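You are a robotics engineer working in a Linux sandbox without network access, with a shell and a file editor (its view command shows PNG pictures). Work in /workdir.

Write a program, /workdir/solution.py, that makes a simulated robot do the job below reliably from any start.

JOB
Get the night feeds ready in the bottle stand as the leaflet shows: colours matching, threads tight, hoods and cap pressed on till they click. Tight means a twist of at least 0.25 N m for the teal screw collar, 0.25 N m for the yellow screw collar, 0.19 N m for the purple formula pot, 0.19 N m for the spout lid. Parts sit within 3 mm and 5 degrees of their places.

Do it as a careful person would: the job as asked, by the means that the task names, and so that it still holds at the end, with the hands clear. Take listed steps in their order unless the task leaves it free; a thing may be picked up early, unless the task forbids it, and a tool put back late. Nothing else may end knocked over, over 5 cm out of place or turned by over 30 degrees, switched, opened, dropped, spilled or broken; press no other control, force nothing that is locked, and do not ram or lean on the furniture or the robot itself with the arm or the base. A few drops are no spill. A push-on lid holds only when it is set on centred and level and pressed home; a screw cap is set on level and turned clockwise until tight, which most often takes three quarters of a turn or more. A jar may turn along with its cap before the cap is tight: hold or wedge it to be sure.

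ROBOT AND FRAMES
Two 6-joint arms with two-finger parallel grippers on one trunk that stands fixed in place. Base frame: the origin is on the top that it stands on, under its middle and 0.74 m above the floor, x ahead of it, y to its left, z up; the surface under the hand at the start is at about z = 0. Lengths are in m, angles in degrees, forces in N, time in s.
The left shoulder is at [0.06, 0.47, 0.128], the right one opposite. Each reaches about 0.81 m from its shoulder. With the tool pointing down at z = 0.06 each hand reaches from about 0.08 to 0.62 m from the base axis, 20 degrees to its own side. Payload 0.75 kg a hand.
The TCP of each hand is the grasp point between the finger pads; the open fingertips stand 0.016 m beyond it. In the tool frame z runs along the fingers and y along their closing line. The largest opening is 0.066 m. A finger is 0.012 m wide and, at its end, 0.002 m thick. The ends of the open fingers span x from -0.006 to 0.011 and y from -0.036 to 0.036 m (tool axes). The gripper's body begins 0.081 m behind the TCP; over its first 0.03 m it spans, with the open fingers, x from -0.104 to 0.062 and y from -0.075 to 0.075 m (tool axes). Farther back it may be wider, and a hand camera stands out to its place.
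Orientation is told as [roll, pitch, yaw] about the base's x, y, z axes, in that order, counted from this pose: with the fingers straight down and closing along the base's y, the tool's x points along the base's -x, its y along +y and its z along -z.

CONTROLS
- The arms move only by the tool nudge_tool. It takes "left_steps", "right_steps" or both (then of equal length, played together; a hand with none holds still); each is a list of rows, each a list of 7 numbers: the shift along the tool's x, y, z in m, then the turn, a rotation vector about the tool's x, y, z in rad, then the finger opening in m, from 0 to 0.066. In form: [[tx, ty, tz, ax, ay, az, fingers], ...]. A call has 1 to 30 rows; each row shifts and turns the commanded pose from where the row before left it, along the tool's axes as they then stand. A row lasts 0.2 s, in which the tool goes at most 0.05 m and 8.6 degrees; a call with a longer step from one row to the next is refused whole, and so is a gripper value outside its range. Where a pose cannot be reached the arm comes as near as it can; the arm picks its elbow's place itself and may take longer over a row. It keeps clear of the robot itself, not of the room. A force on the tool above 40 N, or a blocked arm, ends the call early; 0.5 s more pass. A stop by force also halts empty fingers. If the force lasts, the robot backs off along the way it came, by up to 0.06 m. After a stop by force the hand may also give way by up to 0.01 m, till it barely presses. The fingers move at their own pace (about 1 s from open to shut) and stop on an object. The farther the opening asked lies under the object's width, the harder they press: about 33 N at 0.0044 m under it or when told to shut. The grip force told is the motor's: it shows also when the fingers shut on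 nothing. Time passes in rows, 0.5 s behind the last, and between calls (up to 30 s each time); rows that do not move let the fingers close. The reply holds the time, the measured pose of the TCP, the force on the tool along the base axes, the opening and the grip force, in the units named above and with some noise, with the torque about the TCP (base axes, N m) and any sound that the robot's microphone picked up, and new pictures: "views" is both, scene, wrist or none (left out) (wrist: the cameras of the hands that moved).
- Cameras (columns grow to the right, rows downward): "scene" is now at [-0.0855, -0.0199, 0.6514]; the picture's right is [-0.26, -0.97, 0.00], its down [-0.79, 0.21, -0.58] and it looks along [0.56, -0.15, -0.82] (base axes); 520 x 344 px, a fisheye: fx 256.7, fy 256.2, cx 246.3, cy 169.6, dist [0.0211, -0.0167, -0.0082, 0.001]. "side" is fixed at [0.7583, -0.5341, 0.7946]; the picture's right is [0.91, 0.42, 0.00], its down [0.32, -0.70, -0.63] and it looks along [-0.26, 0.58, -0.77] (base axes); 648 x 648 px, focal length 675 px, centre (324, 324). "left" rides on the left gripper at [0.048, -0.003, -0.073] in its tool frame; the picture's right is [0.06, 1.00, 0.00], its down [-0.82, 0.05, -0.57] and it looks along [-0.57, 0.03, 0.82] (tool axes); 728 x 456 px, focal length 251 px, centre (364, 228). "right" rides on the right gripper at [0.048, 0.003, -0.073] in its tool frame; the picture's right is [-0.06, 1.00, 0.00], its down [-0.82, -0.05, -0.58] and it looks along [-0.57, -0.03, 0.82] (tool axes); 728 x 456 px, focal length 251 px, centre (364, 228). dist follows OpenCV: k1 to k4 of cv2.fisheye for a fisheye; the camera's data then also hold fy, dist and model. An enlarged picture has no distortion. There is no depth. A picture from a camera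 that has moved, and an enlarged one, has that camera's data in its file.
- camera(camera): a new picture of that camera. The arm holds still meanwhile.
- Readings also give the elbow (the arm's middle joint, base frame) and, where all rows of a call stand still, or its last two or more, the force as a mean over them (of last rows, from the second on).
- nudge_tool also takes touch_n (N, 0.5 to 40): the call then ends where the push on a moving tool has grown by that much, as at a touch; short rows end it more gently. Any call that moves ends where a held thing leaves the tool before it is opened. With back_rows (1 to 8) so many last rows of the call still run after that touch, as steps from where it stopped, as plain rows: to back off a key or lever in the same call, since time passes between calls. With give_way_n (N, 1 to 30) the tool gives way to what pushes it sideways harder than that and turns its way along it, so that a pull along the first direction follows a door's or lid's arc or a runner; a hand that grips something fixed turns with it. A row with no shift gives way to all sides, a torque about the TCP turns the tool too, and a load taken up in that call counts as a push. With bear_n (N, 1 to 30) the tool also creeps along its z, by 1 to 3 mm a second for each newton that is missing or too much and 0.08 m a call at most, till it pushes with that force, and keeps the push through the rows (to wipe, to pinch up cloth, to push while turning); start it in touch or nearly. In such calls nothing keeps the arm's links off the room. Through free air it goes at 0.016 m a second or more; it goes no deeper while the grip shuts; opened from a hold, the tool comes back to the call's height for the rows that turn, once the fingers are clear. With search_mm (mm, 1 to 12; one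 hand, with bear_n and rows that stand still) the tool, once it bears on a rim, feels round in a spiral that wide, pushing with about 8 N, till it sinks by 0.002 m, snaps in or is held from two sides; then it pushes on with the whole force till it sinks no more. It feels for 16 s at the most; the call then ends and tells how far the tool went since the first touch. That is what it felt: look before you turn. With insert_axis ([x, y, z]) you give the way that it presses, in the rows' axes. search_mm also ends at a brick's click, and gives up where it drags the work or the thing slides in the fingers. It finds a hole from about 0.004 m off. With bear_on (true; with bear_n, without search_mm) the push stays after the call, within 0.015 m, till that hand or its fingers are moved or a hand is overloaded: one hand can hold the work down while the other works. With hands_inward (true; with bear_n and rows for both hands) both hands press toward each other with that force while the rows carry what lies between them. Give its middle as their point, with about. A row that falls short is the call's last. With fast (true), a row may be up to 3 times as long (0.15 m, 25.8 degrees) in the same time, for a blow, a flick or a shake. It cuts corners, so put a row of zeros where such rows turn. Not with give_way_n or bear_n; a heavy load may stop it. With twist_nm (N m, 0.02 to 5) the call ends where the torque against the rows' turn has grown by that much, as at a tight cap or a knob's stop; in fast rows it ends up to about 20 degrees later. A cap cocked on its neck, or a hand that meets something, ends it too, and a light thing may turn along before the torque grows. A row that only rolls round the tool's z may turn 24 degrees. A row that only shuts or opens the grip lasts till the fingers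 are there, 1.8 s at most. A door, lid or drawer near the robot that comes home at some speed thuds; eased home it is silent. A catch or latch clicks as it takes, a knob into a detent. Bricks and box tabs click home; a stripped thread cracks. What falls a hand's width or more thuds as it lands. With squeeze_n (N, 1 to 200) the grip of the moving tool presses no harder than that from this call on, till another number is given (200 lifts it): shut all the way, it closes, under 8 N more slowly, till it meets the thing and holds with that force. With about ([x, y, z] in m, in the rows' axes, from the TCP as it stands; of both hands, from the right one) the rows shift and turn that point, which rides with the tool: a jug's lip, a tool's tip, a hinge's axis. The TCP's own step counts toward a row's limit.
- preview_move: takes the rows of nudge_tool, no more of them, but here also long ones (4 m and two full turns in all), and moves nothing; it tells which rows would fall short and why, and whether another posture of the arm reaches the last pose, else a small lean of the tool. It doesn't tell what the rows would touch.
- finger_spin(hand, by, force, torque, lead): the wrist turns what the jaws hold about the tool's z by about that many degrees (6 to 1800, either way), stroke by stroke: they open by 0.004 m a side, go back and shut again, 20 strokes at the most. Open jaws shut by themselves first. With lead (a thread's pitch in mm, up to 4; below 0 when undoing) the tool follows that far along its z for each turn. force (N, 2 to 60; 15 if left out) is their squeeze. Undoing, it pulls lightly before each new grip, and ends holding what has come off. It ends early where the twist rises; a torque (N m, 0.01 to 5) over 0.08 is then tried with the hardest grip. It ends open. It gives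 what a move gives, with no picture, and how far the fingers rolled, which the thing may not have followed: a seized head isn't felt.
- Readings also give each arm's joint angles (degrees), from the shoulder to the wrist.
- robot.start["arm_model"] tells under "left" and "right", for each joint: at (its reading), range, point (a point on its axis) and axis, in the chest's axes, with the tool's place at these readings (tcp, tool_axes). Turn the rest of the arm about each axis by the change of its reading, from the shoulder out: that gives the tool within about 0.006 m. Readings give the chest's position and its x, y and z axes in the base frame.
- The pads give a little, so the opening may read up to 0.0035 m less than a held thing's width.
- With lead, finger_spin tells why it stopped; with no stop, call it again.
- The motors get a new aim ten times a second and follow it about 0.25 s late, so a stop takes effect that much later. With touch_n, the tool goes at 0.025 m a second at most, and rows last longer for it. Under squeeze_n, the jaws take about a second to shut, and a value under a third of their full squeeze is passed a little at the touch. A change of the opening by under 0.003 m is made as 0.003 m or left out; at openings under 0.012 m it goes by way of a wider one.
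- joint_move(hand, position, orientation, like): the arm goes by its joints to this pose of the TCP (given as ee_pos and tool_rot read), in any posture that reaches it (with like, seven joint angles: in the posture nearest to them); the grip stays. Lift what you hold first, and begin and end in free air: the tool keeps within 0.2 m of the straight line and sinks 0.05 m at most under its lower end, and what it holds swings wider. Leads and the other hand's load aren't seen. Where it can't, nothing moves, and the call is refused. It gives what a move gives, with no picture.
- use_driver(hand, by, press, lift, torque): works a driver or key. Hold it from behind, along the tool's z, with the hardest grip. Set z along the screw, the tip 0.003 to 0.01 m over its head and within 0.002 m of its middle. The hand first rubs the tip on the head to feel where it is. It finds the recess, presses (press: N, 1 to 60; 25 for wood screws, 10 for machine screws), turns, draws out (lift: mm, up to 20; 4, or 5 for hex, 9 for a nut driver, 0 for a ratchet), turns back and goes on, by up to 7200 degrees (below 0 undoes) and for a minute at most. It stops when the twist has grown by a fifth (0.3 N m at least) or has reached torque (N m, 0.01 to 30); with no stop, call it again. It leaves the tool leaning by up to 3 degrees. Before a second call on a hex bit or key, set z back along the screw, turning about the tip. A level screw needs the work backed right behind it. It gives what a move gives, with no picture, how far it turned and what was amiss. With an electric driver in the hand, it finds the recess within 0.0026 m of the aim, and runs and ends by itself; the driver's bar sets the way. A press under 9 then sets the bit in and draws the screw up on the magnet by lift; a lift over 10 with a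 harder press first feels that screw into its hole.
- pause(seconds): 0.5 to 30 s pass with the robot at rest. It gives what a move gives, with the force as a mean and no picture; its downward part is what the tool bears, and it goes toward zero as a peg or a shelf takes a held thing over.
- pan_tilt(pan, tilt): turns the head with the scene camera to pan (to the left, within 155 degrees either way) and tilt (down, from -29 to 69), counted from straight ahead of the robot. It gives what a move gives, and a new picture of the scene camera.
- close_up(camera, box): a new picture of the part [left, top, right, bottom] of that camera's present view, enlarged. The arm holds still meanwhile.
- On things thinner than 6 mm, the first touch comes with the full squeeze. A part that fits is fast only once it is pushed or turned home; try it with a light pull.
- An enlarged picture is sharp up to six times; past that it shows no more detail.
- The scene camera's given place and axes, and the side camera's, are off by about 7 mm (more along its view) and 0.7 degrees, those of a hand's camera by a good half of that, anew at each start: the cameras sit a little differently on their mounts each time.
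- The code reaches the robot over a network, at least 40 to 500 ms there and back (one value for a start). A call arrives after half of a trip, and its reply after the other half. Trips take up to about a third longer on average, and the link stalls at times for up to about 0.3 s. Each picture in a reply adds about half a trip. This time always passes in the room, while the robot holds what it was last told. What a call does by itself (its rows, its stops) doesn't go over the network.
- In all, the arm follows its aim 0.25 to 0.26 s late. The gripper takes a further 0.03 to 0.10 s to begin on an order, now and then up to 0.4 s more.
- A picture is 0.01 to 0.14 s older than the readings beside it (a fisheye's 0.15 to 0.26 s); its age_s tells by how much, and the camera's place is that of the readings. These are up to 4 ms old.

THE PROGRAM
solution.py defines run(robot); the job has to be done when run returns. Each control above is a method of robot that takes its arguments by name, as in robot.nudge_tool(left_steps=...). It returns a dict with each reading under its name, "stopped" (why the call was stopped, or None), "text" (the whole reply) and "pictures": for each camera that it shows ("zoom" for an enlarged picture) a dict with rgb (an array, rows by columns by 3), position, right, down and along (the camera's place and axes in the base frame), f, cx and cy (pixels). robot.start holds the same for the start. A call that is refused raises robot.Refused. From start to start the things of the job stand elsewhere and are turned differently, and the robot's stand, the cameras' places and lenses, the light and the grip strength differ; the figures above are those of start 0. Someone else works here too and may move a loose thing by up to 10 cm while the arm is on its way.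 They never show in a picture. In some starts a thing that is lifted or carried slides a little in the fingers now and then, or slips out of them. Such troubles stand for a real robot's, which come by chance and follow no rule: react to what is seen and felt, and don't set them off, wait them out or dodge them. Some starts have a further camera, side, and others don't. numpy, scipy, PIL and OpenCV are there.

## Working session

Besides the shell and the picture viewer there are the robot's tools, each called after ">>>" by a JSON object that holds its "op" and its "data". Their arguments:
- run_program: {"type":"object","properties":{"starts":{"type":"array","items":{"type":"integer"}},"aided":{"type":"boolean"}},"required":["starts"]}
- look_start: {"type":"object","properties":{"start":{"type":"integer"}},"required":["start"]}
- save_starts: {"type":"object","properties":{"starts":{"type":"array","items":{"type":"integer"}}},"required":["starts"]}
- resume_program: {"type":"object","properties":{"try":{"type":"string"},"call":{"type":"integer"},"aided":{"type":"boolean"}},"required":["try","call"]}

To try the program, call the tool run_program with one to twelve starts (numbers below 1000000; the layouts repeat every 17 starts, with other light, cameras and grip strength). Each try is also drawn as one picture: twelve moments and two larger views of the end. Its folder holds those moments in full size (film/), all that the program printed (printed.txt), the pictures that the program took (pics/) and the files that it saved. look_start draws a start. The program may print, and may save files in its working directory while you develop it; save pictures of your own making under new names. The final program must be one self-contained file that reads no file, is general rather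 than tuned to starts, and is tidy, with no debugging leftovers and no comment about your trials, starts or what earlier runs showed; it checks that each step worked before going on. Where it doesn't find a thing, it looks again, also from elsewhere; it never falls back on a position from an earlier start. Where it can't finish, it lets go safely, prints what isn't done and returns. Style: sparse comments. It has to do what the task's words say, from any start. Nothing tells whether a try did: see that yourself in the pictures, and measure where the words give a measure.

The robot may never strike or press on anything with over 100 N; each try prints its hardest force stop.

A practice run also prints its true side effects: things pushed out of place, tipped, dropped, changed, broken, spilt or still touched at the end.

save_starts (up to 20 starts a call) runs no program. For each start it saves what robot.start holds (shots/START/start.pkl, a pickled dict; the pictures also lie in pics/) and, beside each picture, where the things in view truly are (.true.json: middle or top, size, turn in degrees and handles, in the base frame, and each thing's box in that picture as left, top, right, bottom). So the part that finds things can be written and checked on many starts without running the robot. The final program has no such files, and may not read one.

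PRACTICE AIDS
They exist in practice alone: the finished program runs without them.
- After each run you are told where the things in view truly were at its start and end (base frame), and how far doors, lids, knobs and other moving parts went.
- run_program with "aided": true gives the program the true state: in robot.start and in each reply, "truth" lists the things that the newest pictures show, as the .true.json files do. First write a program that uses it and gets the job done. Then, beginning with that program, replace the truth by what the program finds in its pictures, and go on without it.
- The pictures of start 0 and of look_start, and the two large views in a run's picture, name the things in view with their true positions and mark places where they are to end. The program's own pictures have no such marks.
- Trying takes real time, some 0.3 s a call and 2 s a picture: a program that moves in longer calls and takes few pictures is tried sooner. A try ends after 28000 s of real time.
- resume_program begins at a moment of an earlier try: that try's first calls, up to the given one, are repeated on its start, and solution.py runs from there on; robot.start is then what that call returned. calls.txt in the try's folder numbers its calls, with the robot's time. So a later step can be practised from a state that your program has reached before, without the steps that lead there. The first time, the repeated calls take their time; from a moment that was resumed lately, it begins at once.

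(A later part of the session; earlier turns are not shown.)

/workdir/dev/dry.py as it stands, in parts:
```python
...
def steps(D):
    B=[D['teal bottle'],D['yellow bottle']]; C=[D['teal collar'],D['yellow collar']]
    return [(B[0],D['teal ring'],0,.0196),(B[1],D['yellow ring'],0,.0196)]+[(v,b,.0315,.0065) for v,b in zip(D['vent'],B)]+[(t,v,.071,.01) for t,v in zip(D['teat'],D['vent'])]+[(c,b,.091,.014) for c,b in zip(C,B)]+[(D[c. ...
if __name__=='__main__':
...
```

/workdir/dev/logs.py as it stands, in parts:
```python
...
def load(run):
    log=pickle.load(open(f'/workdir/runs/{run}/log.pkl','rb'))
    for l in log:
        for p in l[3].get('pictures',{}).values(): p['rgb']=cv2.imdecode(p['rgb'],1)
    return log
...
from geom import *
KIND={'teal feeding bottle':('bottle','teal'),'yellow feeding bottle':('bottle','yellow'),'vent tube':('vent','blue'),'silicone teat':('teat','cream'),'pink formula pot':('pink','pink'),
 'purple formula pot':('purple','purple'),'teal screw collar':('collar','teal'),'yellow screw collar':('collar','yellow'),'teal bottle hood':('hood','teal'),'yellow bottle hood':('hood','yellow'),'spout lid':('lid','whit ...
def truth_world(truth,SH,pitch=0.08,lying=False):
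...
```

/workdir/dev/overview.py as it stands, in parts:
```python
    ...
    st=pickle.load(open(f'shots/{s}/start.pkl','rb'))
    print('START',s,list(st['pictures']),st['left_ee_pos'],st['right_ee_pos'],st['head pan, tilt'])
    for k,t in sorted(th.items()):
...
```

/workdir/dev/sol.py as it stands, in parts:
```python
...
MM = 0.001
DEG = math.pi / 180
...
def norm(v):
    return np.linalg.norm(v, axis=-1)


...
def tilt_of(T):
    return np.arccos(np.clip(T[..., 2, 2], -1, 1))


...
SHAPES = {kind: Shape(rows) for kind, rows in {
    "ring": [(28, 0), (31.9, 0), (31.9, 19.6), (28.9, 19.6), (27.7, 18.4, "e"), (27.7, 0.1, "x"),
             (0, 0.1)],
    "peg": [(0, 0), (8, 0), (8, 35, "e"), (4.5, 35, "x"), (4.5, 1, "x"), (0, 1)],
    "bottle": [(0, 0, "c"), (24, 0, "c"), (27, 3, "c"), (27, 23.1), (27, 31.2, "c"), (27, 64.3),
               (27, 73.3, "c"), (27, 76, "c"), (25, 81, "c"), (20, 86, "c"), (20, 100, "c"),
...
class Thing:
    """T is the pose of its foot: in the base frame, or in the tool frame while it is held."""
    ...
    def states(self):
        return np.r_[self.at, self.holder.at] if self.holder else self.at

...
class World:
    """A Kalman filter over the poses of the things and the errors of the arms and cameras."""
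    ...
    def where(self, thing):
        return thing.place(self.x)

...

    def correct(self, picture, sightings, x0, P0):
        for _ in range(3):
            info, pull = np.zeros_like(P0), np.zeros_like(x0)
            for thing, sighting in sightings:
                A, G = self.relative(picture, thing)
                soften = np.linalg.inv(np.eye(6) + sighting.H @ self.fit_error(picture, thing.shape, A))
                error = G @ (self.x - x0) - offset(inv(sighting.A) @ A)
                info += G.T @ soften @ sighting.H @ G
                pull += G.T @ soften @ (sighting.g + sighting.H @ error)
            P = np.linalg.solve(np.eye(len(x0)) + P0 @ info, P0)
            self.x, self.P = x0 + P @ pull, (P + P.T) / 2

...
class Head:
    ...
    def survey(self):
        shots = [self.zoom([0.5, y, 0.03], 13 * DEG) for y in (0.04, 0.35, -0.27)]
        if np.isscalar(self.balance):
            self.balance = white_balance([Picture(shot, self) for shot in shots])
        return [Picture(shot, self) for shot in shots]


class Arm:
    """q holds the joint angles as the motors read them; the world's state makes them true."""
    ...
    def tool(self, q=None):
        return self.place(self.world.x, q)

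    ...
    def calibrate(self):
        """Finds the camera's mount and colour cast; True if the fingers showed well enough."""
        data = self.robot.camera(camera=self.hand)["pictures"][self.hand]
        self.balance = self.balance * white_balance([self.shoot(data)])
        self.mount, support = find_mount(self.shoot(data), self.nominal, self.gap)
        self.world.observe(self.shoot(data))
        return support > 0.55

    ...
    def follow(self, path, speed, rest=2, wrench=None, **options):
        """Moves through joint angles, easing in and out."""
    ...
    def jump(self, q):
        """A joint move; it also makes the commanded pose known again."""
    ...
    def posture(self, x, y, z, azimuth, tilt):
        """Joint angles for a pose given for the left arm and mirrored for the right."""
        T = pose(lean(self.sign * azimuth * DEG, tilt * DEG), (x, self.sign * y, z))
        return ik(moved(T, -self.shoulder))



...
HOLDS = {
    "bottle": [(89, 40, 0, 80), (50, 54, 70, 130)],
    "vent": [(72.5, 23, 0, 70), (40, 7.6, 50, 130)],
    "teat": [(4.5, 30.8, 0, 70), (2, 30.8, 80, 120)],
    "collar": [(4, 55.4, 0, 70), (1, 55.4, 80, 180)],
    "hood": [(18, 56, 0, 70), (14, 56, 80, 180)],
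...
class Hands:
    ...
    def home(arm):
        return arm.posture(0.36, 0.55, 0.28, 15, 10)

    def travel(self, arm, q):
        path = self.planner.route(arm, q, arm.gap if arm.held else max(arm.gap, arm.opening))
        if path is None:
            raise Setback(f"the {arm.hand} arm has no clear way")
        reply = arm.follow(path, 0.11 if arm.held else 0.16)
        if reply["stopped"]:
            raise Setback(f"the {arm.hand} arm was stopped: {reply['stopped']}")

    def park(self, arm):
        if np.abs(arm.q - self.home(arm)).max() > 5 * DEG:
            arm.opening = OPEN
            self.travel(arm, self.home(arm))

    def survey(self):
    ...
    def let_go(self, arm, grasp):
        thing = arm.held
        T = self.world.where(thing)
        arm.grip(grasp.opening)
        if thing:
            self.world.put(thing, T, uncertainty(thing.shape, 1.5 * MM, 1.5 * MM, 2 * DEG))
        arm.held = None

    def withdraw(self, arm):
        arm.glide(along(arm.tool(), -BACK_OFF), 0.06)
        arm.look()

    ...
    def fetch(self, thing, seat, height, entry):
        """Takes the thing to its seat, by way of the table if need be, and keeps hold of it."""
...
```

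```bash
cd /workdir && ls runs/003_start11/pics runs/004_start11/pics runs/005_start11/pics | grep png | tr '\n' ' '; ls -la runs/004_start11 runs/003_start11; cat runs/004_start11/solution.py | head -60
```

```text
000_left.png 000_right.png 000_scene.png 000_side.png 001_zoom.png 000_left.png 000_right.png 000_scene.png 000_side.png 001_zoom.png 002_zoom.png 003_zoom.png 004_zoom.png 005_zoom.png 006_zoom.png 007_zoom.png 008_zoom.png 000_left.png 000_right.png 000_scene.png 000_side.png 005_right.png 042_right.png 043_zoom.png 044_zoom.png 046_scene.png 047_zoom.png runs/003_start11:
total 936
drwxr-xr-x  4 agent agent   4096 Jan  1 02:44 .
drwxr-xr-x 21 agent agent   4096 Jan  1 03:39 ..
-rw-r--r--  1 agent agent     17 Jan  1  1970 calls.txt
drwxr-xr-x  2 agent agent   4096 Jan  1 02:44 film
-rw-r--r--  1 agent agent 928933 Jan  1  1970 film.png
drwxr-xr-x  2 agent agent   4096 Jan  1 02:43 pics
-rw-r--r--  1 agent agent    479 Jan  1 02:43 printed.txt
-rw-r--r--  1 agent agent    564 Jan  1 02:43 solution.py

runs/004_start11:
total 5940
drwxr-xr-x  4 agent agent   4096 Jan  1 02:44 .
drwxr-xr-x 21 agent agent   4096 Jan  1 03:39 ..
-rw-r--r--  1 agent agent    136 Jan  1  1970 calls.txt
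drwxr-xr-x  2 agent agent   4096 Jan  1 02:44 film
-rw-r--r--  1 agent agent 917173 Jan  1  1970 film.png
drwxr-xr-x  2 agent agent   4096 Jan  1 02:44 pics
-rw-r--r--  1 agent agent    388 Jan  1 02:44 printed.txt
-rw-r--r--  1 agent agent    552 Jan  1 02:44 solution.py
-rw-r--r--  1 agent agent 660082 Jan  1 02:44 z_l1.png
-rw-r--r--  1 agent agent 658074 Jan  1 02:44 z_l2.png
-rw-r--r--  1 agent agent 667034 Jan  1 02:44 z_l3.png
-rw-r--r--  1 agent agent 719981 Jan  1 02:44 z_l4.png
-rw-r--r--  1 agent agent 690394 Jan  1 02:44 z_leaf.png
-rw-r--r--  1 agent agent 571623 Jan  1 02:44 z_lt.png
-rw-r--r--  1 agent agent 591239 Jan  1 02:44 z_rt.png
-rw-r--r--  1 agent agent 562730 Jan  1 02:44 z_st.png
from PIL import Image
def run(robot):
    print(type(robot), [a for a in dir(robot) if not a.startswith('_')])
    boxes={'leaf':[380,90,648,358],'l1':[400,110,530,240],'l2':[500,150,648,298],'l3':[380,170,510,300],'l4':[470,220,600,350],
      'rt':[150,220,350,400],'lt':[350,400,590,640],'st':[270,320,440,490]}
    for k,b in boxes.items():
        r=robot.close_up(camera='side',box=b)
        p=r['pictures']['zoom']
        print(k,p['rgb'].shape,p['f'],p['cx'],p['cy'])
        Image.fromarray(p['rgb']).save(f'z_{k}.png')
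    print(r['text'])
```

View /workdir/runs/004_start11/z_leaf.png

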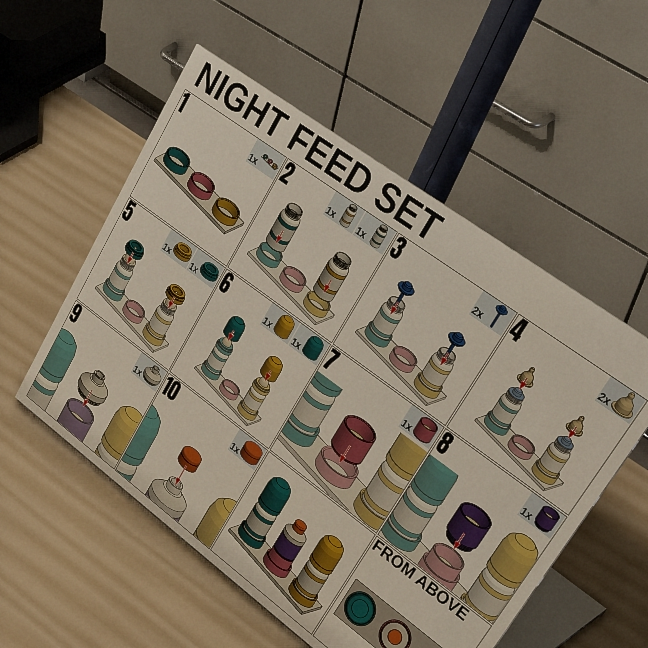

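```bash
cd /workdir
cat > dev/rec.py <<'E'
import pickle, time, cv2, io, base64, zlib, traceback
np.set_printoptions(precision=1, suppress=True, linewidth=200)
STATE=None
class Rec:
    def __init__(s, robot):
        s.r=robot; s.start=robot.start; s.Refused=robot.Refused; s.log=[]; s.n=0; s.states={}; s.truth=[]; s.t=0; s.est={}
        s.log.append((0,'start',{},s.strip(robot.start),0))
    def strip(s,r):
        d=dict(r); d['pictures']={c:{k:(v if k!='rgb' else cv2.imencode('.png',v)[1]) for k,v in p.items()} for c,p in r.get('pictures',{}).items()}
        return d
    def __getattr__(s,name):
        f=getattr(s.r,name)
        def g(**kw):
            t=time.time(); s.n+=1
            try: r=f(**kw)
            except s.r.Refused as e:
                s.n-=1; s.log.append((s.n,name,kw,{'refused':str(e)},time.time()-t)); raise
            s.log.append((s.n,name,kw,s.strip(r),time.time()-t)); s.t=r.get('time_s',s.t)
            if r.get('pictures'): s.truth=r.get('truth') or []
            extra=[l for l in r['text'].split('\n') if not l.startswith(('time_s','left_','right_','left joints','right joints','chest','head pan','taken'))]
            if extra or r['stopped']: note('   TEXT',r['stopped'],extra)
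            return r
        return g
    def save(s):
        pickle.dump(s.log,open('log.pkl','wb')); pickle.dump(s.states,open('states.pkl','wb')); pickle.dump(s.est,open('est.pkl','wb'))
        open('notes.txt','w').write('\n'.join(NOTES)+'\n')
NOTES=[]; REC=None
def note(*a): NOTES.append(f'{REC.n:4d} {REC.t:6.1f} '+' '.join(str(x) for x in a))
class Pk(pickle.Pickler):
    def persistent_id(s,o):
        if o is REC: return ('rec',)
        if isinstance(o,type) and o.__name__ in globals() and o is globals()[o.__name__] and not o.__module__.startswith(('numpy','scipy')): return ('g',o.__name__)
        if isinstance(o,Shape): return ('shape',[k for k,v in SHAPES.items() if v is o][0])
        if isinstance(o,np.ndarray) and o.size>100000: return ('none',)
class Un(pickle.Unpickler):
    def persistent_load(s,p): return {'rec':lambda:REC,'g':lambda:globals()[p[1]],'shape':lambda:SHAPES[p[1]],'none':lambda:None}[p[0]]()
def dumps(o): b=io.BytesIO(); Pk(b).dump(o); return zlib.compress(b.getvalue())
def loads(b): return Un(io.BytesIO(zlib.decompress(b))).load()
def snap(label,o): REC.states[label]=(REC.n,dumps(o)); note('SNAP',label)
def restore():
    n,b=pickle.loads(base64.b64decode(STATE)); REC.n=n; return loads(b)
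TRUE={'teal bottle':'teal feeding bottle','yellow bottle':'yellow feeding bottle','blue vent':'vent tube','cream teat':'silicone teat','pink base pot':'pink formula pot','purple top pot':'purple formula pot','teal collar':'teal screw collar','yellow collar':'yellow screw collar','teal hood':'teal bottle hood','yellow hood':'yellow bottle hood','white lid':'spout lid','orange cap':'spout cap'}
def true_of(world,t):
    T=world.where(t); m=T[:3,:3]@t.shape.middle+T[:3,3]
    c=[x for x in REC.truth if x['name']==TRUE.get(t.name)]
    return (m,min(c,key=lambda x:norm(np.array(x['centre'])-m))) if c else (m,None)
def report(world,things):
    out=[]
    for t in things:
        if t is None or t.T is None: continue
        m,x=true_of(world,t); s=getattr(t,'sighting',None)
        out.append(f"{t.name}{'' if t.seen else ' UNSEEN'} s{s.support if s else 0:.2f}/{s.edges if s else 0} {m/MM} t{tilt_of(world.where(t))/DEG:.1f}"+(f" err{(m-x['centre'])/MM} T{x['tilt']} y{x['yaw']:.0f}" if x else ''))
    return ' | '.join(out)
FOCUS=[]
def instrument():
    look,glide,grip,plan=Arm.look,Arm.glide,Arm.grip,Hands.plan
    def look2(s,*a,**k):
        before=dumps(s); r=look(s,*a,**k); REC.est[REC.n]=before
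        note('  look',report(s.world,FOCUS),'MISSED' if any(t.missed for t in s.world.things) else '',*[t.name for t in s.world.things if t.missed]); return r
    def glide2(s,T,*a,**k):
        d=norm((T-s.tool())[:3,3]); r=glide(s,T,*a,**k); note('  glide',round(d/MM,1),'left',(T-s.tool())[:3,3]/MM,'f',r.get(s.hand+'_mean force')); return r
    def grip2(s,o,**k):
        r=grip(s,o,**k); note('  grip',o,k,s.gap,r[s.hand+'_gripper_force']); return r
    def plan2(s,thing,goal,seat,*a,**k):
        r=plan(s,thing,goal,seat,*a,**k); FOCUS[:]=[thing,seat]
        note('PLAN',thing.name,r[0].hand,round(r[1].angle/DEG),'flip' if r[1].T[2,0]>1e-6 else '','stop' if r[4] is not None else '',round(s.merit)); return r
    Arm.look,Arm.glide,Arm.grip,Hands.plan=look2,glide2,grip2,plan2
def run(robot):
    global REC
    REC=Rec(robot); instrument()
    try: main(REC)
    except Exception: note(traceback.format_exc()); print(traceback.format_exc()[-600:])
    finally: REC.save()
E
cat > dev/build.sh <<'E'
#!/bin/bash
# build.sh final | [RESUME="run label"] build.sh extra1.py extra2.py ...
cd /workdir; if [ "$1" = final ]; then cat src/[a-z]_*.py > solution.py; else (cat src/[a-z]_*.py dev/rec.py; for f in "$@"; do cat dev/$f; done) > solution.py; fi
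if [ -n "$RESUME" ]; then python - $RESUME <<'P'
import sys,pickle,base64
st=pickle.load(open(f'runs/{sys.argv[1]}/states.pkl','rb'))[sys.argv[2]]
open('solution.py','a').write(f"\nSTATE={base64.b64encode(pickle.dumps(st))!r}\n"); print('resume at call',st[0])
P
fi
cat src/[a-z]_*.py > dev/sol.py; cat src/[a-z]_*.py dev/rec.py > dev/solrec.py; python -m py_compile solution.py && rm -rf __pycache__ && wc -l solution.py
E
cat > dev/xs.py <<'E'
def begin(robot):
    world=World(); H=Hands(robot,world); D={}
    for k,c in [('ring','teal'),('ring','pink'),('ring','yellow'),('bottle','teal'),('bottle','yellow'),('vent','blue'),('vent','blue'),('teat','cream'),('teat','cream'),('collar','teal'),('collar','yellow'),('hood','teal'),('hood','yellow'),('base pot','pink'),('top pot','purple'),('lid','white'),('cap','orange'),('peg','grey'),('peg','grey')]:
        t=Thing(world,k,c); D[t.name]=t; D.setdefault(k,[]).append(t)
    for a in H.arms:
        q=H.home(a); a.follow([q],.2,rest=0); a.jump(q)
    H.survey(); note('missing',[t.name for t in world.things if t.T is None])
    for a in H.arms:
        for i,p in enumerate([(.37,.34,.22,-22,0),(.45,.2,.24,-50,30)]):
            H.travel(a,a.posture(*p))
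            note(a.calibrate() if i==0 else a.look() and '')
        H.park(a)
    return H,D
def put_on(H,thing,seat,h,e):
    arm,g=H.fetch(thing,seat,h,e); H.let_go(arm,g); thing.seat=seat; H.withdraw(arm)
E
cat > dev/x2.py <<'E'
def main(robot):
    H,D=begin(robot); snap('begun',(H,D))
    put_on(H,D['teal bottle'],D['teal ring'],0,.0196); snap('bottle',(H,D))
    put_on(H,D['vent'][0],D['teal bottle'],.0315,.0065); snap('vent',(H,D))
    put_on(H,D['teat'][0],D['vent'][0],.071,.01); snap('teat',(H,D))
    arm,g=H.fetch(D['teal collar'],D['teal bottle'],.091,.014); snap('collar',(H,D,arm,g))
E
dev/build.sh xs.py x2.py
```

```text
1455 solution.py
```

>>> {"op": "run_program", "data": {"starts": [15,32], "aided": true}}

```text
start 15: the program ran to its end; ended at 132 s after 78 calls; force stops 0; side effects: feed teat is still touched; picture: runs/011_start15/film.png
truly, at the start (base frame, m): bottle stand middle [0.529, 0.058, 0.018], turned 90.0 degrees; teal feeding bottle middle [0.432, -0.312, 0.054], turned 82.0 degrees; vent tube middle [0.598, -0.254, 0.045], turned -8.0 degrees; silicone teat middle [0.52, -0.243, 0.024], turned -8.0 degrees; yellow feeding bottle middle [0.443, -0.232, 0.054], turned 122.0 degrees; vent tube middle [0.609, -0.174, 0.045], turned -8.0 degrees; silicone teat middle [0.469, -0.144, 0.024], turned -69.0 degrees; pink formula pot middle [0.548, -0.328, 0.025], turned 82.0 degrees; teal screw collar middle [0.604, 0.264, 0.014], turned 3.0 degrees; teal bottle hood middle [0.448, 0.256, 0.031], turned 3.0 degrees; yellow screw collar middle [0.6, 0.344, 0.014], turned 3.0 degrees; yellow bottle hood middle [0.444, 0.336, 0.031], turned 3.0 degrees; purple formula pot middle [0.448, 0.416, 0.029], turned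 93.0 degrees; spout lid middle [0.557, 0.422, 0.023], turned 93.0 degrees; spout cap middle [0.524, 0.3, 0.012], turned 3.0 degrees; night feed leaflet middle [0.182, -0.045, 0.133], turned 96.0 degrees
truly, at the end (base frame, m): bottle stand middle [0.529, 0.058, 0.018], turned 90.0 degrees; teal feeding bottle middle [0.53, -0.027, 0.062], turned 119.0 degrees; vent tube middle [0.598, -0.254, 0.045], turned -8.0 degrees; silicone teat middle [0.52, -0.243, 0.024], turned -8.0 degrees; yellow feeding bottle middle [0.443, -0.232, 0.054], turned 122.0 degrees; vent tube middle [0.53, -0.027, 0.085], turned 13.0 degrees; silicone teat middle [0.469, -0.143, 0.054], turned -69.0 degrees; pink formula pot middle [0.548, -0.328, 0.025], turned 82.0 degrees; teal screw collar middle [0.604, 0.264, 0.014], turned 3.0 degrees; teal bottle hood middle [0.448, 0.256, 0.031], turned 3.0 degrees; yellow screw collar middle [0.6, 0.344, 0.014], turned 3.0 degrees; yellow bottle hood middle [0.444, 0.336, 0.031], turned 3.0 degrees; purple formula pot middle [0.448, 0.416, 0.029], turned 93.0 degrees; spout lid middle [0.557, 0.422, 0.023], turned 93.0 degrees; spout cap middle [0.524, 0.3, 0.012], turned 3.0 degrees; bottle drying tray middle [0.52, -0.243, 0.02], turned 82.0 degrees
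ap('teat',(H,D))
    ~~~~~~^^^^^^^^^^^^^^^^^^^^^^^^^^^^^^^^^^^^^^
  File "solution.py", line 1449, in put_on
    arm,g=H.fetch(thing,seat,h,e); H.let_go(arm,g); thing.seat=seat; H.withdraw(arm)
          ~~~~~~~^^^^^^^^^^^^^^^^
  File "solution.py", line 1354, in fetch
    self.pick(arm, thing, grasp, first)
    ~~~~~~~~~^^^^^^^^^^^^^^^^^^^^^^^^^^
  File "solution.py", line 1262, in pick
    self.check_hold(arm, grasp)
    ~~~~~~~~~~~~~~~^^^^^^^^^^^^
  File "solution.py", line 1269, in check_hold
    raise Setback(f"the {thing.name} slipped out")
<run_path>.Setback: the cream teat slipped out

start 32: the program ran to its end; ended at 242 s after 147 calls; force stops 0; side effects: feed teal collar is still touched; picture: runs/011_start32/film.png
truly, at the start (base frame, m): bottle stand middle [0.529, 0.058, 0.018], turned 90.0 degrees; teal feeding bottle middle [0.432, -0.312, 0.054], turned 82.0 degrees; vent tube middle [0.598, -0.254, 0.045], turned -8.0 degrees; silicone teat middle [0.52, -0.243, 0.024], turned -8.0 degrees; yellow feeding bottle middle [0.443, -0.232, 0.054], turned 122.0 degrees; vent tube middle [0.609, -0.174, 0.045], turned -8.0 degrees; silicone teat middle [0.469, -0.144, 0.024], turned -69.0 degrees; pink formula pot middle [0.548, -0.328, 0.025], turned 82.0 degrees; teal screw collar middle [0.604, 0.264, 0.014], turned 3.0 degrees; teal bottle hood middle [0.448, 0.256, 0.031], turned 3.0 degrees; yellow screw collar middle [0.6, 0.344, 0.014], turned 3.0 degrees; yellow bottle hood middle [0.444, 0.336, 0.031], turned 3.0 degrees; purple formula pot middle [0.448, 0.416, 0.029], turned 93.0 degrees; spout lid middle [0.557, 0.422, 0.023], turned 93.0 degrees; spout cap middle [0.524, 0.3, 0.012], turned 3.0 degrees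; night feed leaflet middle [0.182, -0.045, 0.133], turned 96.0 degrees
truly, at the end (base frame, m): bottle stand middle [0.529, 0.058, 0.018], turned 90.0 degrees; teal feeding bottle middle [0.53, -0.027, 0.062], turned 135.0 degrees; vent tube middle [0.598, -0.254, 0.045], turned -8.0 degrees; silicone teat middle [0.52, -0.243, 0.024], turned -8.0 degrees; yellow feeding bottle middle [0.443, -0.232, 0.054], turned 122.0 degrees; vent tube middle [0.53, -0.027, 0.085], turned 16.0 degrees; silicone teat middle [0.531, -0.027, 0.134], turned 16.0 degrees; pink formula pot middle [0.548, -0.328, 0.025], turned 82.0 degrees; teal screw collar middle [0.53, -0.026, 0.121], turned 3.0 degrees; teal bottle hood middle [0.448, 0.256, 0.031], turned 3.0 degrees; yellow screw collar middle [0.6, 0.344, 0.014], turned 3.0 degrees; yellow bottle hood middle [0.444, 0.336, 0.031], turned 3.0 degrees; purple formula pot middle [0.448, 0.416, 0.029], turned 93.0 degrees; spout lid middle [0.557, 0.422, 0.023], turned 93.0 degrees; spout cap middle [0.524, 0.3, 0.012], turned 3.0 degrees; silicone mat middle [0.529, 0.058, 0.002], turned 90.0 degrees
```

```bash
cd /workdir; cut -c1-230 runs/011_start32/notes.txt; grep -A8 'PLAN cream' runs/011_start15/notes.txt | tail -3| cut -c1-200;  tail -22 runs/011_start15/notes.txt | head -6 | cut -c1-200
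```

```text
   6   10.8    TEXT None ['4.25 times; it has an f, cx and cy of its own']
   7   10.8    TEXT None ['3.59 times; it has an f, cx and cy of its own']
   8   10.8    TEXT None ['3.89 times; it has an f, cx and cy of its own']
   8   10.8 missing ['cream teat']
  10   18.2 True
  12   21.5   look  
  12   21.5 
  15   29.3 True
  17   32.5   look  MISSED teal bottle
  17   32.5 
  18   37.2 SNAP begun
  18   37.2 PLAN teal bottle right 35   24
  20   41.5   look teal bottle s0.64/110 [ 444.1 -302.4   54. ] t0.1 err[12.1  9.6  0. ] T0 y82 | teal ring s0.79/53 [539.2 -17.3  22.2] t0.4 
  21   43.6   glide 29.0 left [0.9 1.4 0.8] f [-6.26, -3.46, -0.88]
  22   43.6   look teal bottle s0.69/126 [ 443.8 -302.5   54. ] t0.1 err[11.8  9.5  0. ] T0 y82 | teal ring s0.78/49 [539.1 -17.4  22.2] t0.4 MISSED pink base pot
  23   46.0   glide 29.9 left [-0.4 -0.3  0.4] f [-6.42, -4.19, 0.1]
  24   46.0   look teal bottle s0.69/148 [ 443.5 -302.7   54.1] t0.1 err[11.5  9.3  0.1] T0 y82 | teal ring s0.75/35 [538.9 -17.6  22.2] t0.4 MISSED pink base pot
  25   48.1   grip 0.0 {'squeeze_n': 25} 0.0406 26.8
  26   50.0   glide 30.0 left [-1.4 -1.2  1.3] f [-0.12, -0.08, -6.28]
  27   50.0   look teal bottle s0.60/148 [ 446.2 -301.6   83.2] t0.6 err[11.2  9.4  0.2] T1 y82 | teal ring s0.79/59 [538.9 -17.6  22.2] t0.4 MISSED blue vent pink base pot
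  29   56.2   look teal bottle s0.56/125 [535.9 -17.5  91.8] t0.5 err[7.9 8.5 0.8] T1 y135 | teal ring UNSEEN s0.19/73 [538.7 -18.   22.2] t0.4 MISSED teal ring blue vent pink base pot
  30   57.8   glide 3.4 left [-0.1  0.3 -5.3] f [10.03, 9.36, -0.32]
  31   59.3   glide 5.3 left [-0.5 -0.9 -2.9] f [-0.81, -0.06, 2.3]
  32   60.5   glide 3.1 left [-0.1  0.4  2. ] f [-9.07, -7.31, -1.95]
  33   61.8   glide 2.1 left [-0.5 -0.1 -2.1] f [-1.65, -1.31, -4.88]
  34   63.2   glide 9.1 left [ 0.2  0.7 -3. ] f [13.34, 11.53, 1.71]
  35   63.2   look teal bottle s0.57/120 [537.8 -19.1  90.4] t0.2 err[7.8 8.9 0.4] T0 y135 | teal ring UNSEEN s0.19/74 [538.7 -18.   22.2] t0.4 MISSED teal ring blue vent pink base pot
  36   64.9   glide 3.5 left [ 3.  -0.8  6.1] f [2.59, 1.61, 3.28]
  37   66.4   glide 6.8 left [ 2.8 -0.1  2.6] f [-0.3, 0.71, -5.39]
  38   67.7   glide 3.8 left [-0.3 -0.7 -0.2] f [-11.46, -9.12, -2.34]
  39   68.9   glide 0.7 left [-0.9 -0.4  0.1] f [-10.04, -8.56, -2.44]
  40   71.3   glide 25.5 left [ 1.2 -0.2 -1.6] f [2.91, 2.33, 5.53]
  41   71.3   look teal bottle s0.64/114 [536.7 -17.7  62.6] t0.0 err[7.7 9.3 0.6] T0 y136 | teal ring UNSEEN s0.40/109 [538.2 -18.3  22.2] t0.4 MISSED teal ring blue vent pink base pot
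  42   73.2   grip 0.06 {} 0.0597 0.0
  43   75.6   glide 60.0 left [0.6 0.  0.4] f [12.2, 11.16, 1.18]
  44   75.6   look teal bottle s0.65/76 [536.9 -17.9  62.7] t0.2 err[7.9 9.1 0.7] T0 y135 | teal ring s0.49/94 [537.5 -18.   22.3] t0.5 MISSED blue vent pink base pot
  44   75.6 SNAP bottle
  44   75.6 PLAN blue vent right 35   24
  46   79.2   look blue vent s0.54/96 [ 617.2 -164.6   44.7] t1.4 err[ 9.2  9.4 -0.3] T0 y-8 | teal bottle s0.79/70 [537.1 -17.7  62.3] t0.3 err[8.1 9.3 0.3] T0 y135 MISSED pink ring pink base pot
  47   81.3   glide 29.1 left [-1.5  0.2 -0.7] f [-11.05, -6.69, -1.18]
  48   81.3   look blue vent s0.82/77 [ 617.  -164.8   44.6] t1.2 err[ 9.   9.2 -0.4] T0 y-8 | teal bottle s0.84/54 [537.1 -17.7  62. ] t0.3 err[ 8.1  9.3 -0. ] T0 y135 MISSED pink ring pink base pot
  49   83.9   glide 30.1 left [-0.9 -0.8 -0.8] f [-6.99, -4.44, 0.84]
  50   83.9   look blue vent s0.82/104 [ 617.3 -164.8   44.4] t0.8 err[ 9.3  9.2 -0.6] T0 y-8 | teal bottle s0.87/23 [537.1 -17.7  62. ] t0.3 err[ 8.1  9.3 -0. ] T0 y135 MISSED pink ring pink base pot
  51   85.5   glide 1.3 left [-0.8 -0.9 -0. ] f [10.44, 5.74, -0.71]
  52   87.4   grip 0.0 {'squeeze_n': 15} 0.0215 14.7
  53   89.7   glide 46.6 left [ 0.1 -0.3 -0.4] f [0.31, -0.53, -5.62]
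  54   89.7   look blue vent s0.83/123 [ 617.4 -163.9   90.7] t1.3 err[ 9.4 10.1 -0.3] T2 y-7 | teal bottle s0.84/45 [537.1 -17.7  62. ] t0.2 err[ 8.1  9.3 -0. ] T0 y135 MISSED pink ring pink base pot
  56   93.9   look blue vent s0.83/120 [537.  -17.9 160.4] t0.4 err[ 8.  10.1 -1.6] T0 y15 | teal bottle UNSEEN s0.00/0 [537.1 -17.7  62. ] t0.2 err[8.1 9.3 0. ] T0 y135 MISSED pink base pot
  57   95.8   glide 4.1 left [-0.   0.3 -5.9] f [12.4, 11.36, 2.65]
  58   97.2   glide 5.9 left [0.6 0.5 1.5] f [-8.85, -8.85, -3.47]
  59   98.5   glide 1.7 left [-1.7 -0.2  0.9] f [-6.36, -4.75, -1.36]
  60   99.7   glide 2.0 left [ 0.6 -0.5 -3.4] f [12.84, 11.0, 2.46]
  61  102.8   glide 72.4 left [1.7 1.5 6.3] f [2.62, 3.63, 4.13]
  62  102.8   look blue vent UNSEEN s0.38/113 [534.9 -19.8  89.4] t0.8 err[ 8.9  9.2 -0.6] T1 y15 | teal bottle s0.50/76 [537.2 -17.7  62. ] t0.1 err[ 8.2  9.3 -0. ] T0 y135 MISSED pink base pot
  63  104.6   glide 6.6 left [0.3 0.8 2.7] f [-8.85, -8.26, -1.78]
  64  105.9   glide 2.9 left [-0.4 -0.3 -3.3] f [-5.51, -5.24, -4.59]
  65  107.1   glide 3.3 left [0.4 0.4 2.7] f [10.09, 9.73, 1.43]
  66  108.4   glide 2.7 left [ 0.3  0.1 -2.1] f [-5.57, -4.42, -4.11]
  67  110.2   glide 14.6 left [-0.3 -0.2 -0.8] f [-0.09, 1.41, 4.24]
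  68  110.2   look blue vent UNSEEN s0.42/106 [537.  -17.4  83.6] t0.2 err[ 8.   9.6 -0.4] T0 y16 | teal bottle s0.52/70 [537.1 -17.7  62.1] t0.1 err[8.1 9.3 0.1] T0 y135 MISSED pink base pot
  69  112.3   grip 0.043 {} 0.0432 0.1
  70  114.6   glide 60.0 left [ 0.5 -1.2  5.8] f [11.69, 10.8, 1.52]
  71  114.6   look blue vent s0.54/86 [536.9 -17.7  83.7] t0.9 err[ 7.9 10.3 -1.3] T0 y16 | teal bottle s0.64/74 [537.2 -17.5  62.2] t0.1 err[8.2 9.5 0.2] T0 y136 MISSED pink base pot
  71  114.6 SNAP vent
  71  114.6 PLAN cream teat right 35   20
  73  119.7   look cream teat s0.85/90 [ 478.2 -134.8   24.2] t0.1 err[9.2 9.2 0.2] T0 y-69 | blue vent UNSEEN s0.00/0 [536.9 -17.7  83.7] t0.9 err[ 7.9 10.3 -1.3] T0 y16 MISSED pink base pot
  74  122.0   glide 31.3 left [ 2.   0.7 -1.9] f [1.0, 1.5, 3.41]
  75  122.0   look cream teat s0.84/112 [ 478.1 -134.9   24.2] t0.1 err[9.1 9.1 0.2] T0 y-69 | blue vent UNSEEN s0.00/0 [536.9 -17.7  83.7] t0.9 err[ 7.9 10.3 -1.3] T0 y16 MISSED pink base pot
  76  123.6   glide 2.8 left [0.6 2.6 1.7] f [-3.51, -3.99, 1.4]
  77  124.8   glide 3.2 left [0.2 1.5 2.4] f [-6.08, -8.69, 1.05]
  78  126.7   glide 28.0 left [0.5 0.9 0.2] f [-5.45, -6.41, 1.89]
  79  126.7   look cream teat s0.82/143 [ 478.2 -134.9   24.2] t0.3 err[9.2 9.1 0.2] T0 y-69 | blue vent UNSEEN s0.00/0 [536.9 -17.7  83.7] t0.9 err[ 7.9 10.3 -1.3] T0 y16 MISSED pink base pot
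  80  128.3   glide 1.8 left [-0.1 -0.2  0.6] f [-2.54, -1.65, 1.2]
  81  130.6   grip 0.0 {'squeeze_n': 10} 0.0278 6.4
  82  132.5   glide 30.0 left [2.1 2.1 1.9] f [0.37, -0.27, -5.65]
  83  132.5   look cream teat s0.59/94 [ 480.4 -137.1   49.4] t2.7 err[13.4  8.9 -2.6] T0 y-69 | blue vent UNSEEN s0.00/0 [536.9 -17.7  83.7] t0.9 err[ 7.9 10.3 -1.3] T0 y16 MISSED pink base pot
  86  142.4   look cream teat s0.56/95 [540.  -20.  164.5] t4.1 err[10.  13.  -3.5] T3 y7 | blue vent UNSEEN s0.47/96 [536.9 -17.7  83.7] t0.9 err[ 7.9 10.3 -1.3] T0 y16 MISSED teal ring pink base pot
  87  144.7   glide 3.5 left [-1.7  1.8 -1.4] f [-13.67, -13.2, -5.09]
  88  146.6   glide 2.8 left [ 0.9 -0.1 -1.5] f [11.69, 10.12, 1.51]
  89  148.0   glide 1.8 left [-0.6  0.8 -2.3] f [5.66, 6.22, -0.24]
  90  149.7   glide 2.5 left [-1.4  0.2 -0.1] f [3.16, 2.66, 2.48]
  91  151.6   glide 15.2 left [ 0.5 -0.5  4.2] f [14.37, 13.4, 2.26]
  92  151.6   look cream teat UNSEEN s0.54/97 [537.4 -16.9 145.1] t1.1 err[ 9.4 13.1 -3.9] T7 y8 | blue vent UNSEEN s0.35/86 [536.9 -17.7  83.7] t0.9 err[ 7.9 10.3 -1.3] T0 y16 MISSED teal ring pink base pot
  93  153.7   glide 4.1 left [ 0.3  0.2 -2.2] f [6.28, 6.69, -1.74]
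  94  154.9   glide 2.2 left [ 0.8 -0.9 -3.6] f [-2.92, -3.43, -0.91]
  95  156.4   glide 3.8 left [ 0.5 -0.1  1.6] f [1.59, 1.93, 2.71]
  96  158.1   glide 1.7 left [-0.3 -0.1 -0.9] f [-7.12, -6.02, -1.63]
  97  159.9   glide 16.9 left [-0.8  0.4 -9.9] f [11.05, 10.97, 4.51]
  98  159.9   look cream teat s0.50/95 [538.3 -17.8 143. ] t1.3 err[ 9.3 13.2 -3. ] T6 y7 | blue vent UNSEEN s0.35/81 [536.9 -17.7  83.7] t0.9 err[ 7.9  9.3 -1.3] T0 y16 MISSED teal ring pink base pot
  99  161.7   grip 0.0508 {} 0.0505 0.1
 100  163.9   glide 60.0 left [-0.9 -0.4  3.8] f [13.52, 12.73, 3.03]
 101  163.9   look cream teat s0.52/86 [537.3 -20.7 141.1] t3.9 err[16.3 19.3  2.1] T26 y4 | blue vent UNSEEN s0.00/54 [537.1 -16.9  84.2] t1.1 err[ 8.1 10.1 -0.8] T0 y15 MISSED blue vent pink base pot
 101  163.9 SNAP teat
 101  163.9 PLAN teal collar left 25  stop 13
 104  176.4   look teal collar s0.71/126 [610.3 274.7  13.7] t0.1 err[ 6.3 10.7 -0.3] T0 y3 | teal bottle UNSEEN s0.61/76 [537.6 -16.7  62.3] t0.1 err[ 8.6 10.3  0.3] T0 y135 MISSED blue vent pink base pot
 105  178.5   glide 29.1 left [ 0.4  0.6 -0.1] f [-9.71, 2.36, 0.96]
 106  178.5   look teal collar s0.66/156 [610.5 274.8  13.7] t0.1 err[ 6.5 10.8 -0.3] T0 y3 | teal bottle UNSEEN s0.61/76 [537.6 -16.7  62.3] t0.1 err[ 8.6 10.3  0.3] T0 y135 MISSED blue vent pink base pot
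 107  180.9   glide 31.1 left [-0.5 -0.1 -0.1] f [-9.87, 2.8, 0.77]
 108  180.9   look teal collar s0.60/195 [610.7 275.2  13.6] t0.2 err[ 6.7 11.2 -0.4] T0 y3 | teal bottle UNSEEN s0.61/76 [537.7 -16.6  62.4] t0.1 err[ 8.7 10.4  0.4] T0 y135 MISSED blue vent pink base pot
 109  182.8   grip 0.0 {'squeeze_n': 25} 0.0548 27.1
 110  184.6   glide 30.0 left [ 0.4 -1.3  0.9] f [0.81, -0.45, -5.3]
 111  184.6   look teal collar s0.80/174 [611.2 276.9  42.2] t0.7 err[ 7.2 11.9 -0.8] T0 y3 | teal bottle UNSEEN s0.61/76 [537.7 -16.6  62.4] t0.1 err[ 8.7 10.4  0.4] T0 y135 MISSED blue vent pink base pot
 113  190.0   look teal collar s0.73/173 [399.9  22.5  39.2] t0.7 err[7.9 8.5 0.2] T0 y-28 | teal bottle s0.79/35 [537.4 -16.7  62.3] t0.2 err[ 8.4 10.3  0.3] T0 y135 MISSED blue vent
 114  191.8   glide 2.4 left [-0.2  1.   0.6] f [0.0, 0.49, 3.27]
 115  193.7   glide 24.4 left [-0.9 -0.1 -1.1] f [-0.66, -0.51, 3.24]
 116  193.7   look teal collar s0.76/174 [400.4  20.5  15.7] t0.5 err[7.4 8.5 0.7] T0 y-28 | teal bottle s0.83/41 [537.4 -16.7  62.3] t0.1 err[ 8.4 10.3  0.3] T0 y135 MISSED blue vent
 117  195.5   glide 1.4 left [ 0.8 -0.   0.8] f [6.23, -7.03, -3.29]
 118  196.8   glide 1.1 left [ 0.2 -0.1  0.4] f [6.57, -8.53, -3.24]
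 119  198.2   glide 5.6 left [-0.   0.8 -1.6] f [-0.12, -0.59, 4.27]
 120  198.2   look teal collar s0.74/174 [399.8  19.5  10.6] t0.3 err[7.8 9.5 0.6] T1 y-28 | teal bottle s0.81/43 [537.4 -16.7  62.2] t0.1 err[ 8.4 10.3  0.2] T0 y135 MISSED blue vent
 121  199.8   grip 0.066 {} 0.0658 0.2
 122  202.1   glide 60.0 left [-0.5  0.1 -1.1] f [7.13, -7.89, -2.44]
 123  202.1   look teal collar s0.76/127 [399.6  19.7  10.1] t0.7 err[7.6 9.7 0.1] T0 y-28 | teal bottle s0.79/39 [537.5 -16.7  62.2] t0.1 err[ 8.5 10.3  0.2] T0 y135 MISSED blue vent
 123  202.1 PLAN teal collar left 40   16
 125  207.1   look teal collar s0.74/129 [399.7  19.6  10. ] t0.7 err[ 7.7  9.6 -0. ] T0 y-28 | teal bottle UNSEEN s0.00/0 [537.4 -16.6  62.1] t0.2 err[ 8.4 10.4  0.1] T0 y135 MISSED blue vent
 126  209.4   glide 30.6 left [-1.1 -0.7 -1.5] f [-5.26, 5.54, 2.36]
 127  209.4   look teal collar s0.75/162 [399.8  19.4   9.6] t0.6 err[ 7.8  9.4 -0.4] T0 y-28 | teal bottle UNSEEN s0.00/0 [537.4 -16.6  62.1] t0.2 err[ 8.4 10.4  0.1] T0 y135 MISSED blue vent
 128  211.1   glide 2.3 left [-0.7  0.4 -1.3] f [-4.46, 4.62, 3.05]
 129  213.1   glide 30.7 left [ 1.   0.9 -0.4] f [-5.53, 6.43, 2.9]
 130  213.1   look teal collar s0.65/232 [399.9  19.4   9.6] t0.5 err[ 7.9  9.4 -0.4] T0 y-28 | teal bottle UNSEEN s0.00/0 [537.4 -16.6  62.1] t0.2 err[ 8.4 10.4  0.1] T0 y135 MISSED blue vent
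 131  215.6   grip 0.0 {'squeeze_n': 25} 0.0545 27.3
 132  217.5   glide 30.0 left [-0.4  0.2  0.5] f [0.91, -0.38, -5.68]
 133  217.5   look teal collar s0.67/206 [399.6  19.   39.2] t0.9 err[7.6 9.  0.2] T1 y-28 | teal bottle UNSEEN s0.00/0 [537.4 -16.6  62.1] t0.2 err[ 8.4 10.4  0.1] T0 y135 MISSED blue vent
 135  222.8   look teal collar s0.70/206 [539.2 -18.2 181.2] t0.3 err[9.2 9.8 0.2] T1 y4 | teal bottle UNSEEN s0.00/0 [537.4 -16.6  62.1] t0.2 err[ 8.4 10.4  0.1] T0 y135 MISSED blue vent
 136  224.8   glide 2.8 left [0.4 0.1 1.9] f [14.02, -12.85, 2.39]
 137  226.1   glide 1.9 left [ -0.4   1.3 -13.9] f [1.69, -0.73, -0.87]
 138  227.9   glide 14.0 left [-0.3 -0.5 10. ] f [-0.91, -0.08, 0.98]
 139  229.4   glide 10.0 left [-0.7  1.4 -0.7] f [1.73, -0.17, -4.19]
 140  232.1   glide 51.5 left [  1.    2.2 -17.3] f [8.7, -8.26, 4.0]
 141  232.1   look teal collar s0.71/184 [535.7 -18.6 148.7] t6.5 err[ 7.7  9.4 -0.3] T9 y4 | teal bottle UNSEEN s0.00/0 [537.3 -16.7  62.1] t0.2 err[ 8.3 10.3  0.1] T0 y135 MISSED cream teat
 142  234.8   glide 17.1 left [  2.9   6.5 -10.4] f [-9.02, 8.37, 2.18]
 143  236.5   glide 12.7 left [ 0.3 -0.9  7.1] f [-3.67, 2.75, 0.95]
 144  237.9   glide 7.2 left [-2.4 -0.4 -3.5] f [-0.17, 0.88, -1.95]
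 145  239.4   glide 4.3 left [-1.3 -0.4 -3.3] f [15.74, -14.74, 1.96]
 146  241.7   glide 23.3 left [-0.7  0.4 -8.7] f [12.93, -12.53, 2.31]
 147  241.7   look teal collar s0.60/144 [537.4 -16.2 120.2] t7.7 err[ 7.4  9.8 -0.8] T10 y3 | teal bottle s0.47/55 [537.3 -16.8  62.2] t0.1 err[ 7.3 10.2  0.2] T1 y135 MISSED blue vent
 147  241.7 SNAP collar
  74  126.5   glide 30.0 left [-0.3 -0.1 -0.9] f [-6.76, -7.84, 1.79]
  75  126.5   look cream teat s0.83/142 [ 463.4 -147.9   24.1] t0.2 err[-5.6 -3.9  0.1] T0 y-69 | blue vent UNSEEN s0.00/0 [524.1 -31.3  84.1] t0.6 err[-5.9 -4.3 -0.9] T0 y13 
  76  129.3   grip 0.0 {'squeeze_n': 10} 0.0271 6.8
  77  131.3   glide 30.0 left [1.  0.4 0.3] f [-0.53, -0.64, -5.59]
  78  131.3   look cream teat s0.54/95 [ 468.6 -148.    50. ] t5.2 err[-0.4 -5.  -4. ] T1 y-69 | blue vent UNSEEN s0.00/0 [524.  -31.3  84. ] t0.6 err[-6.  -4.3 -1. ] T0 y13 
  78  131.3 Traceback (most recent call last):
  File "solution.py", line 1432, in run
    try: main(REC)
         ~~~~^^^^^
```

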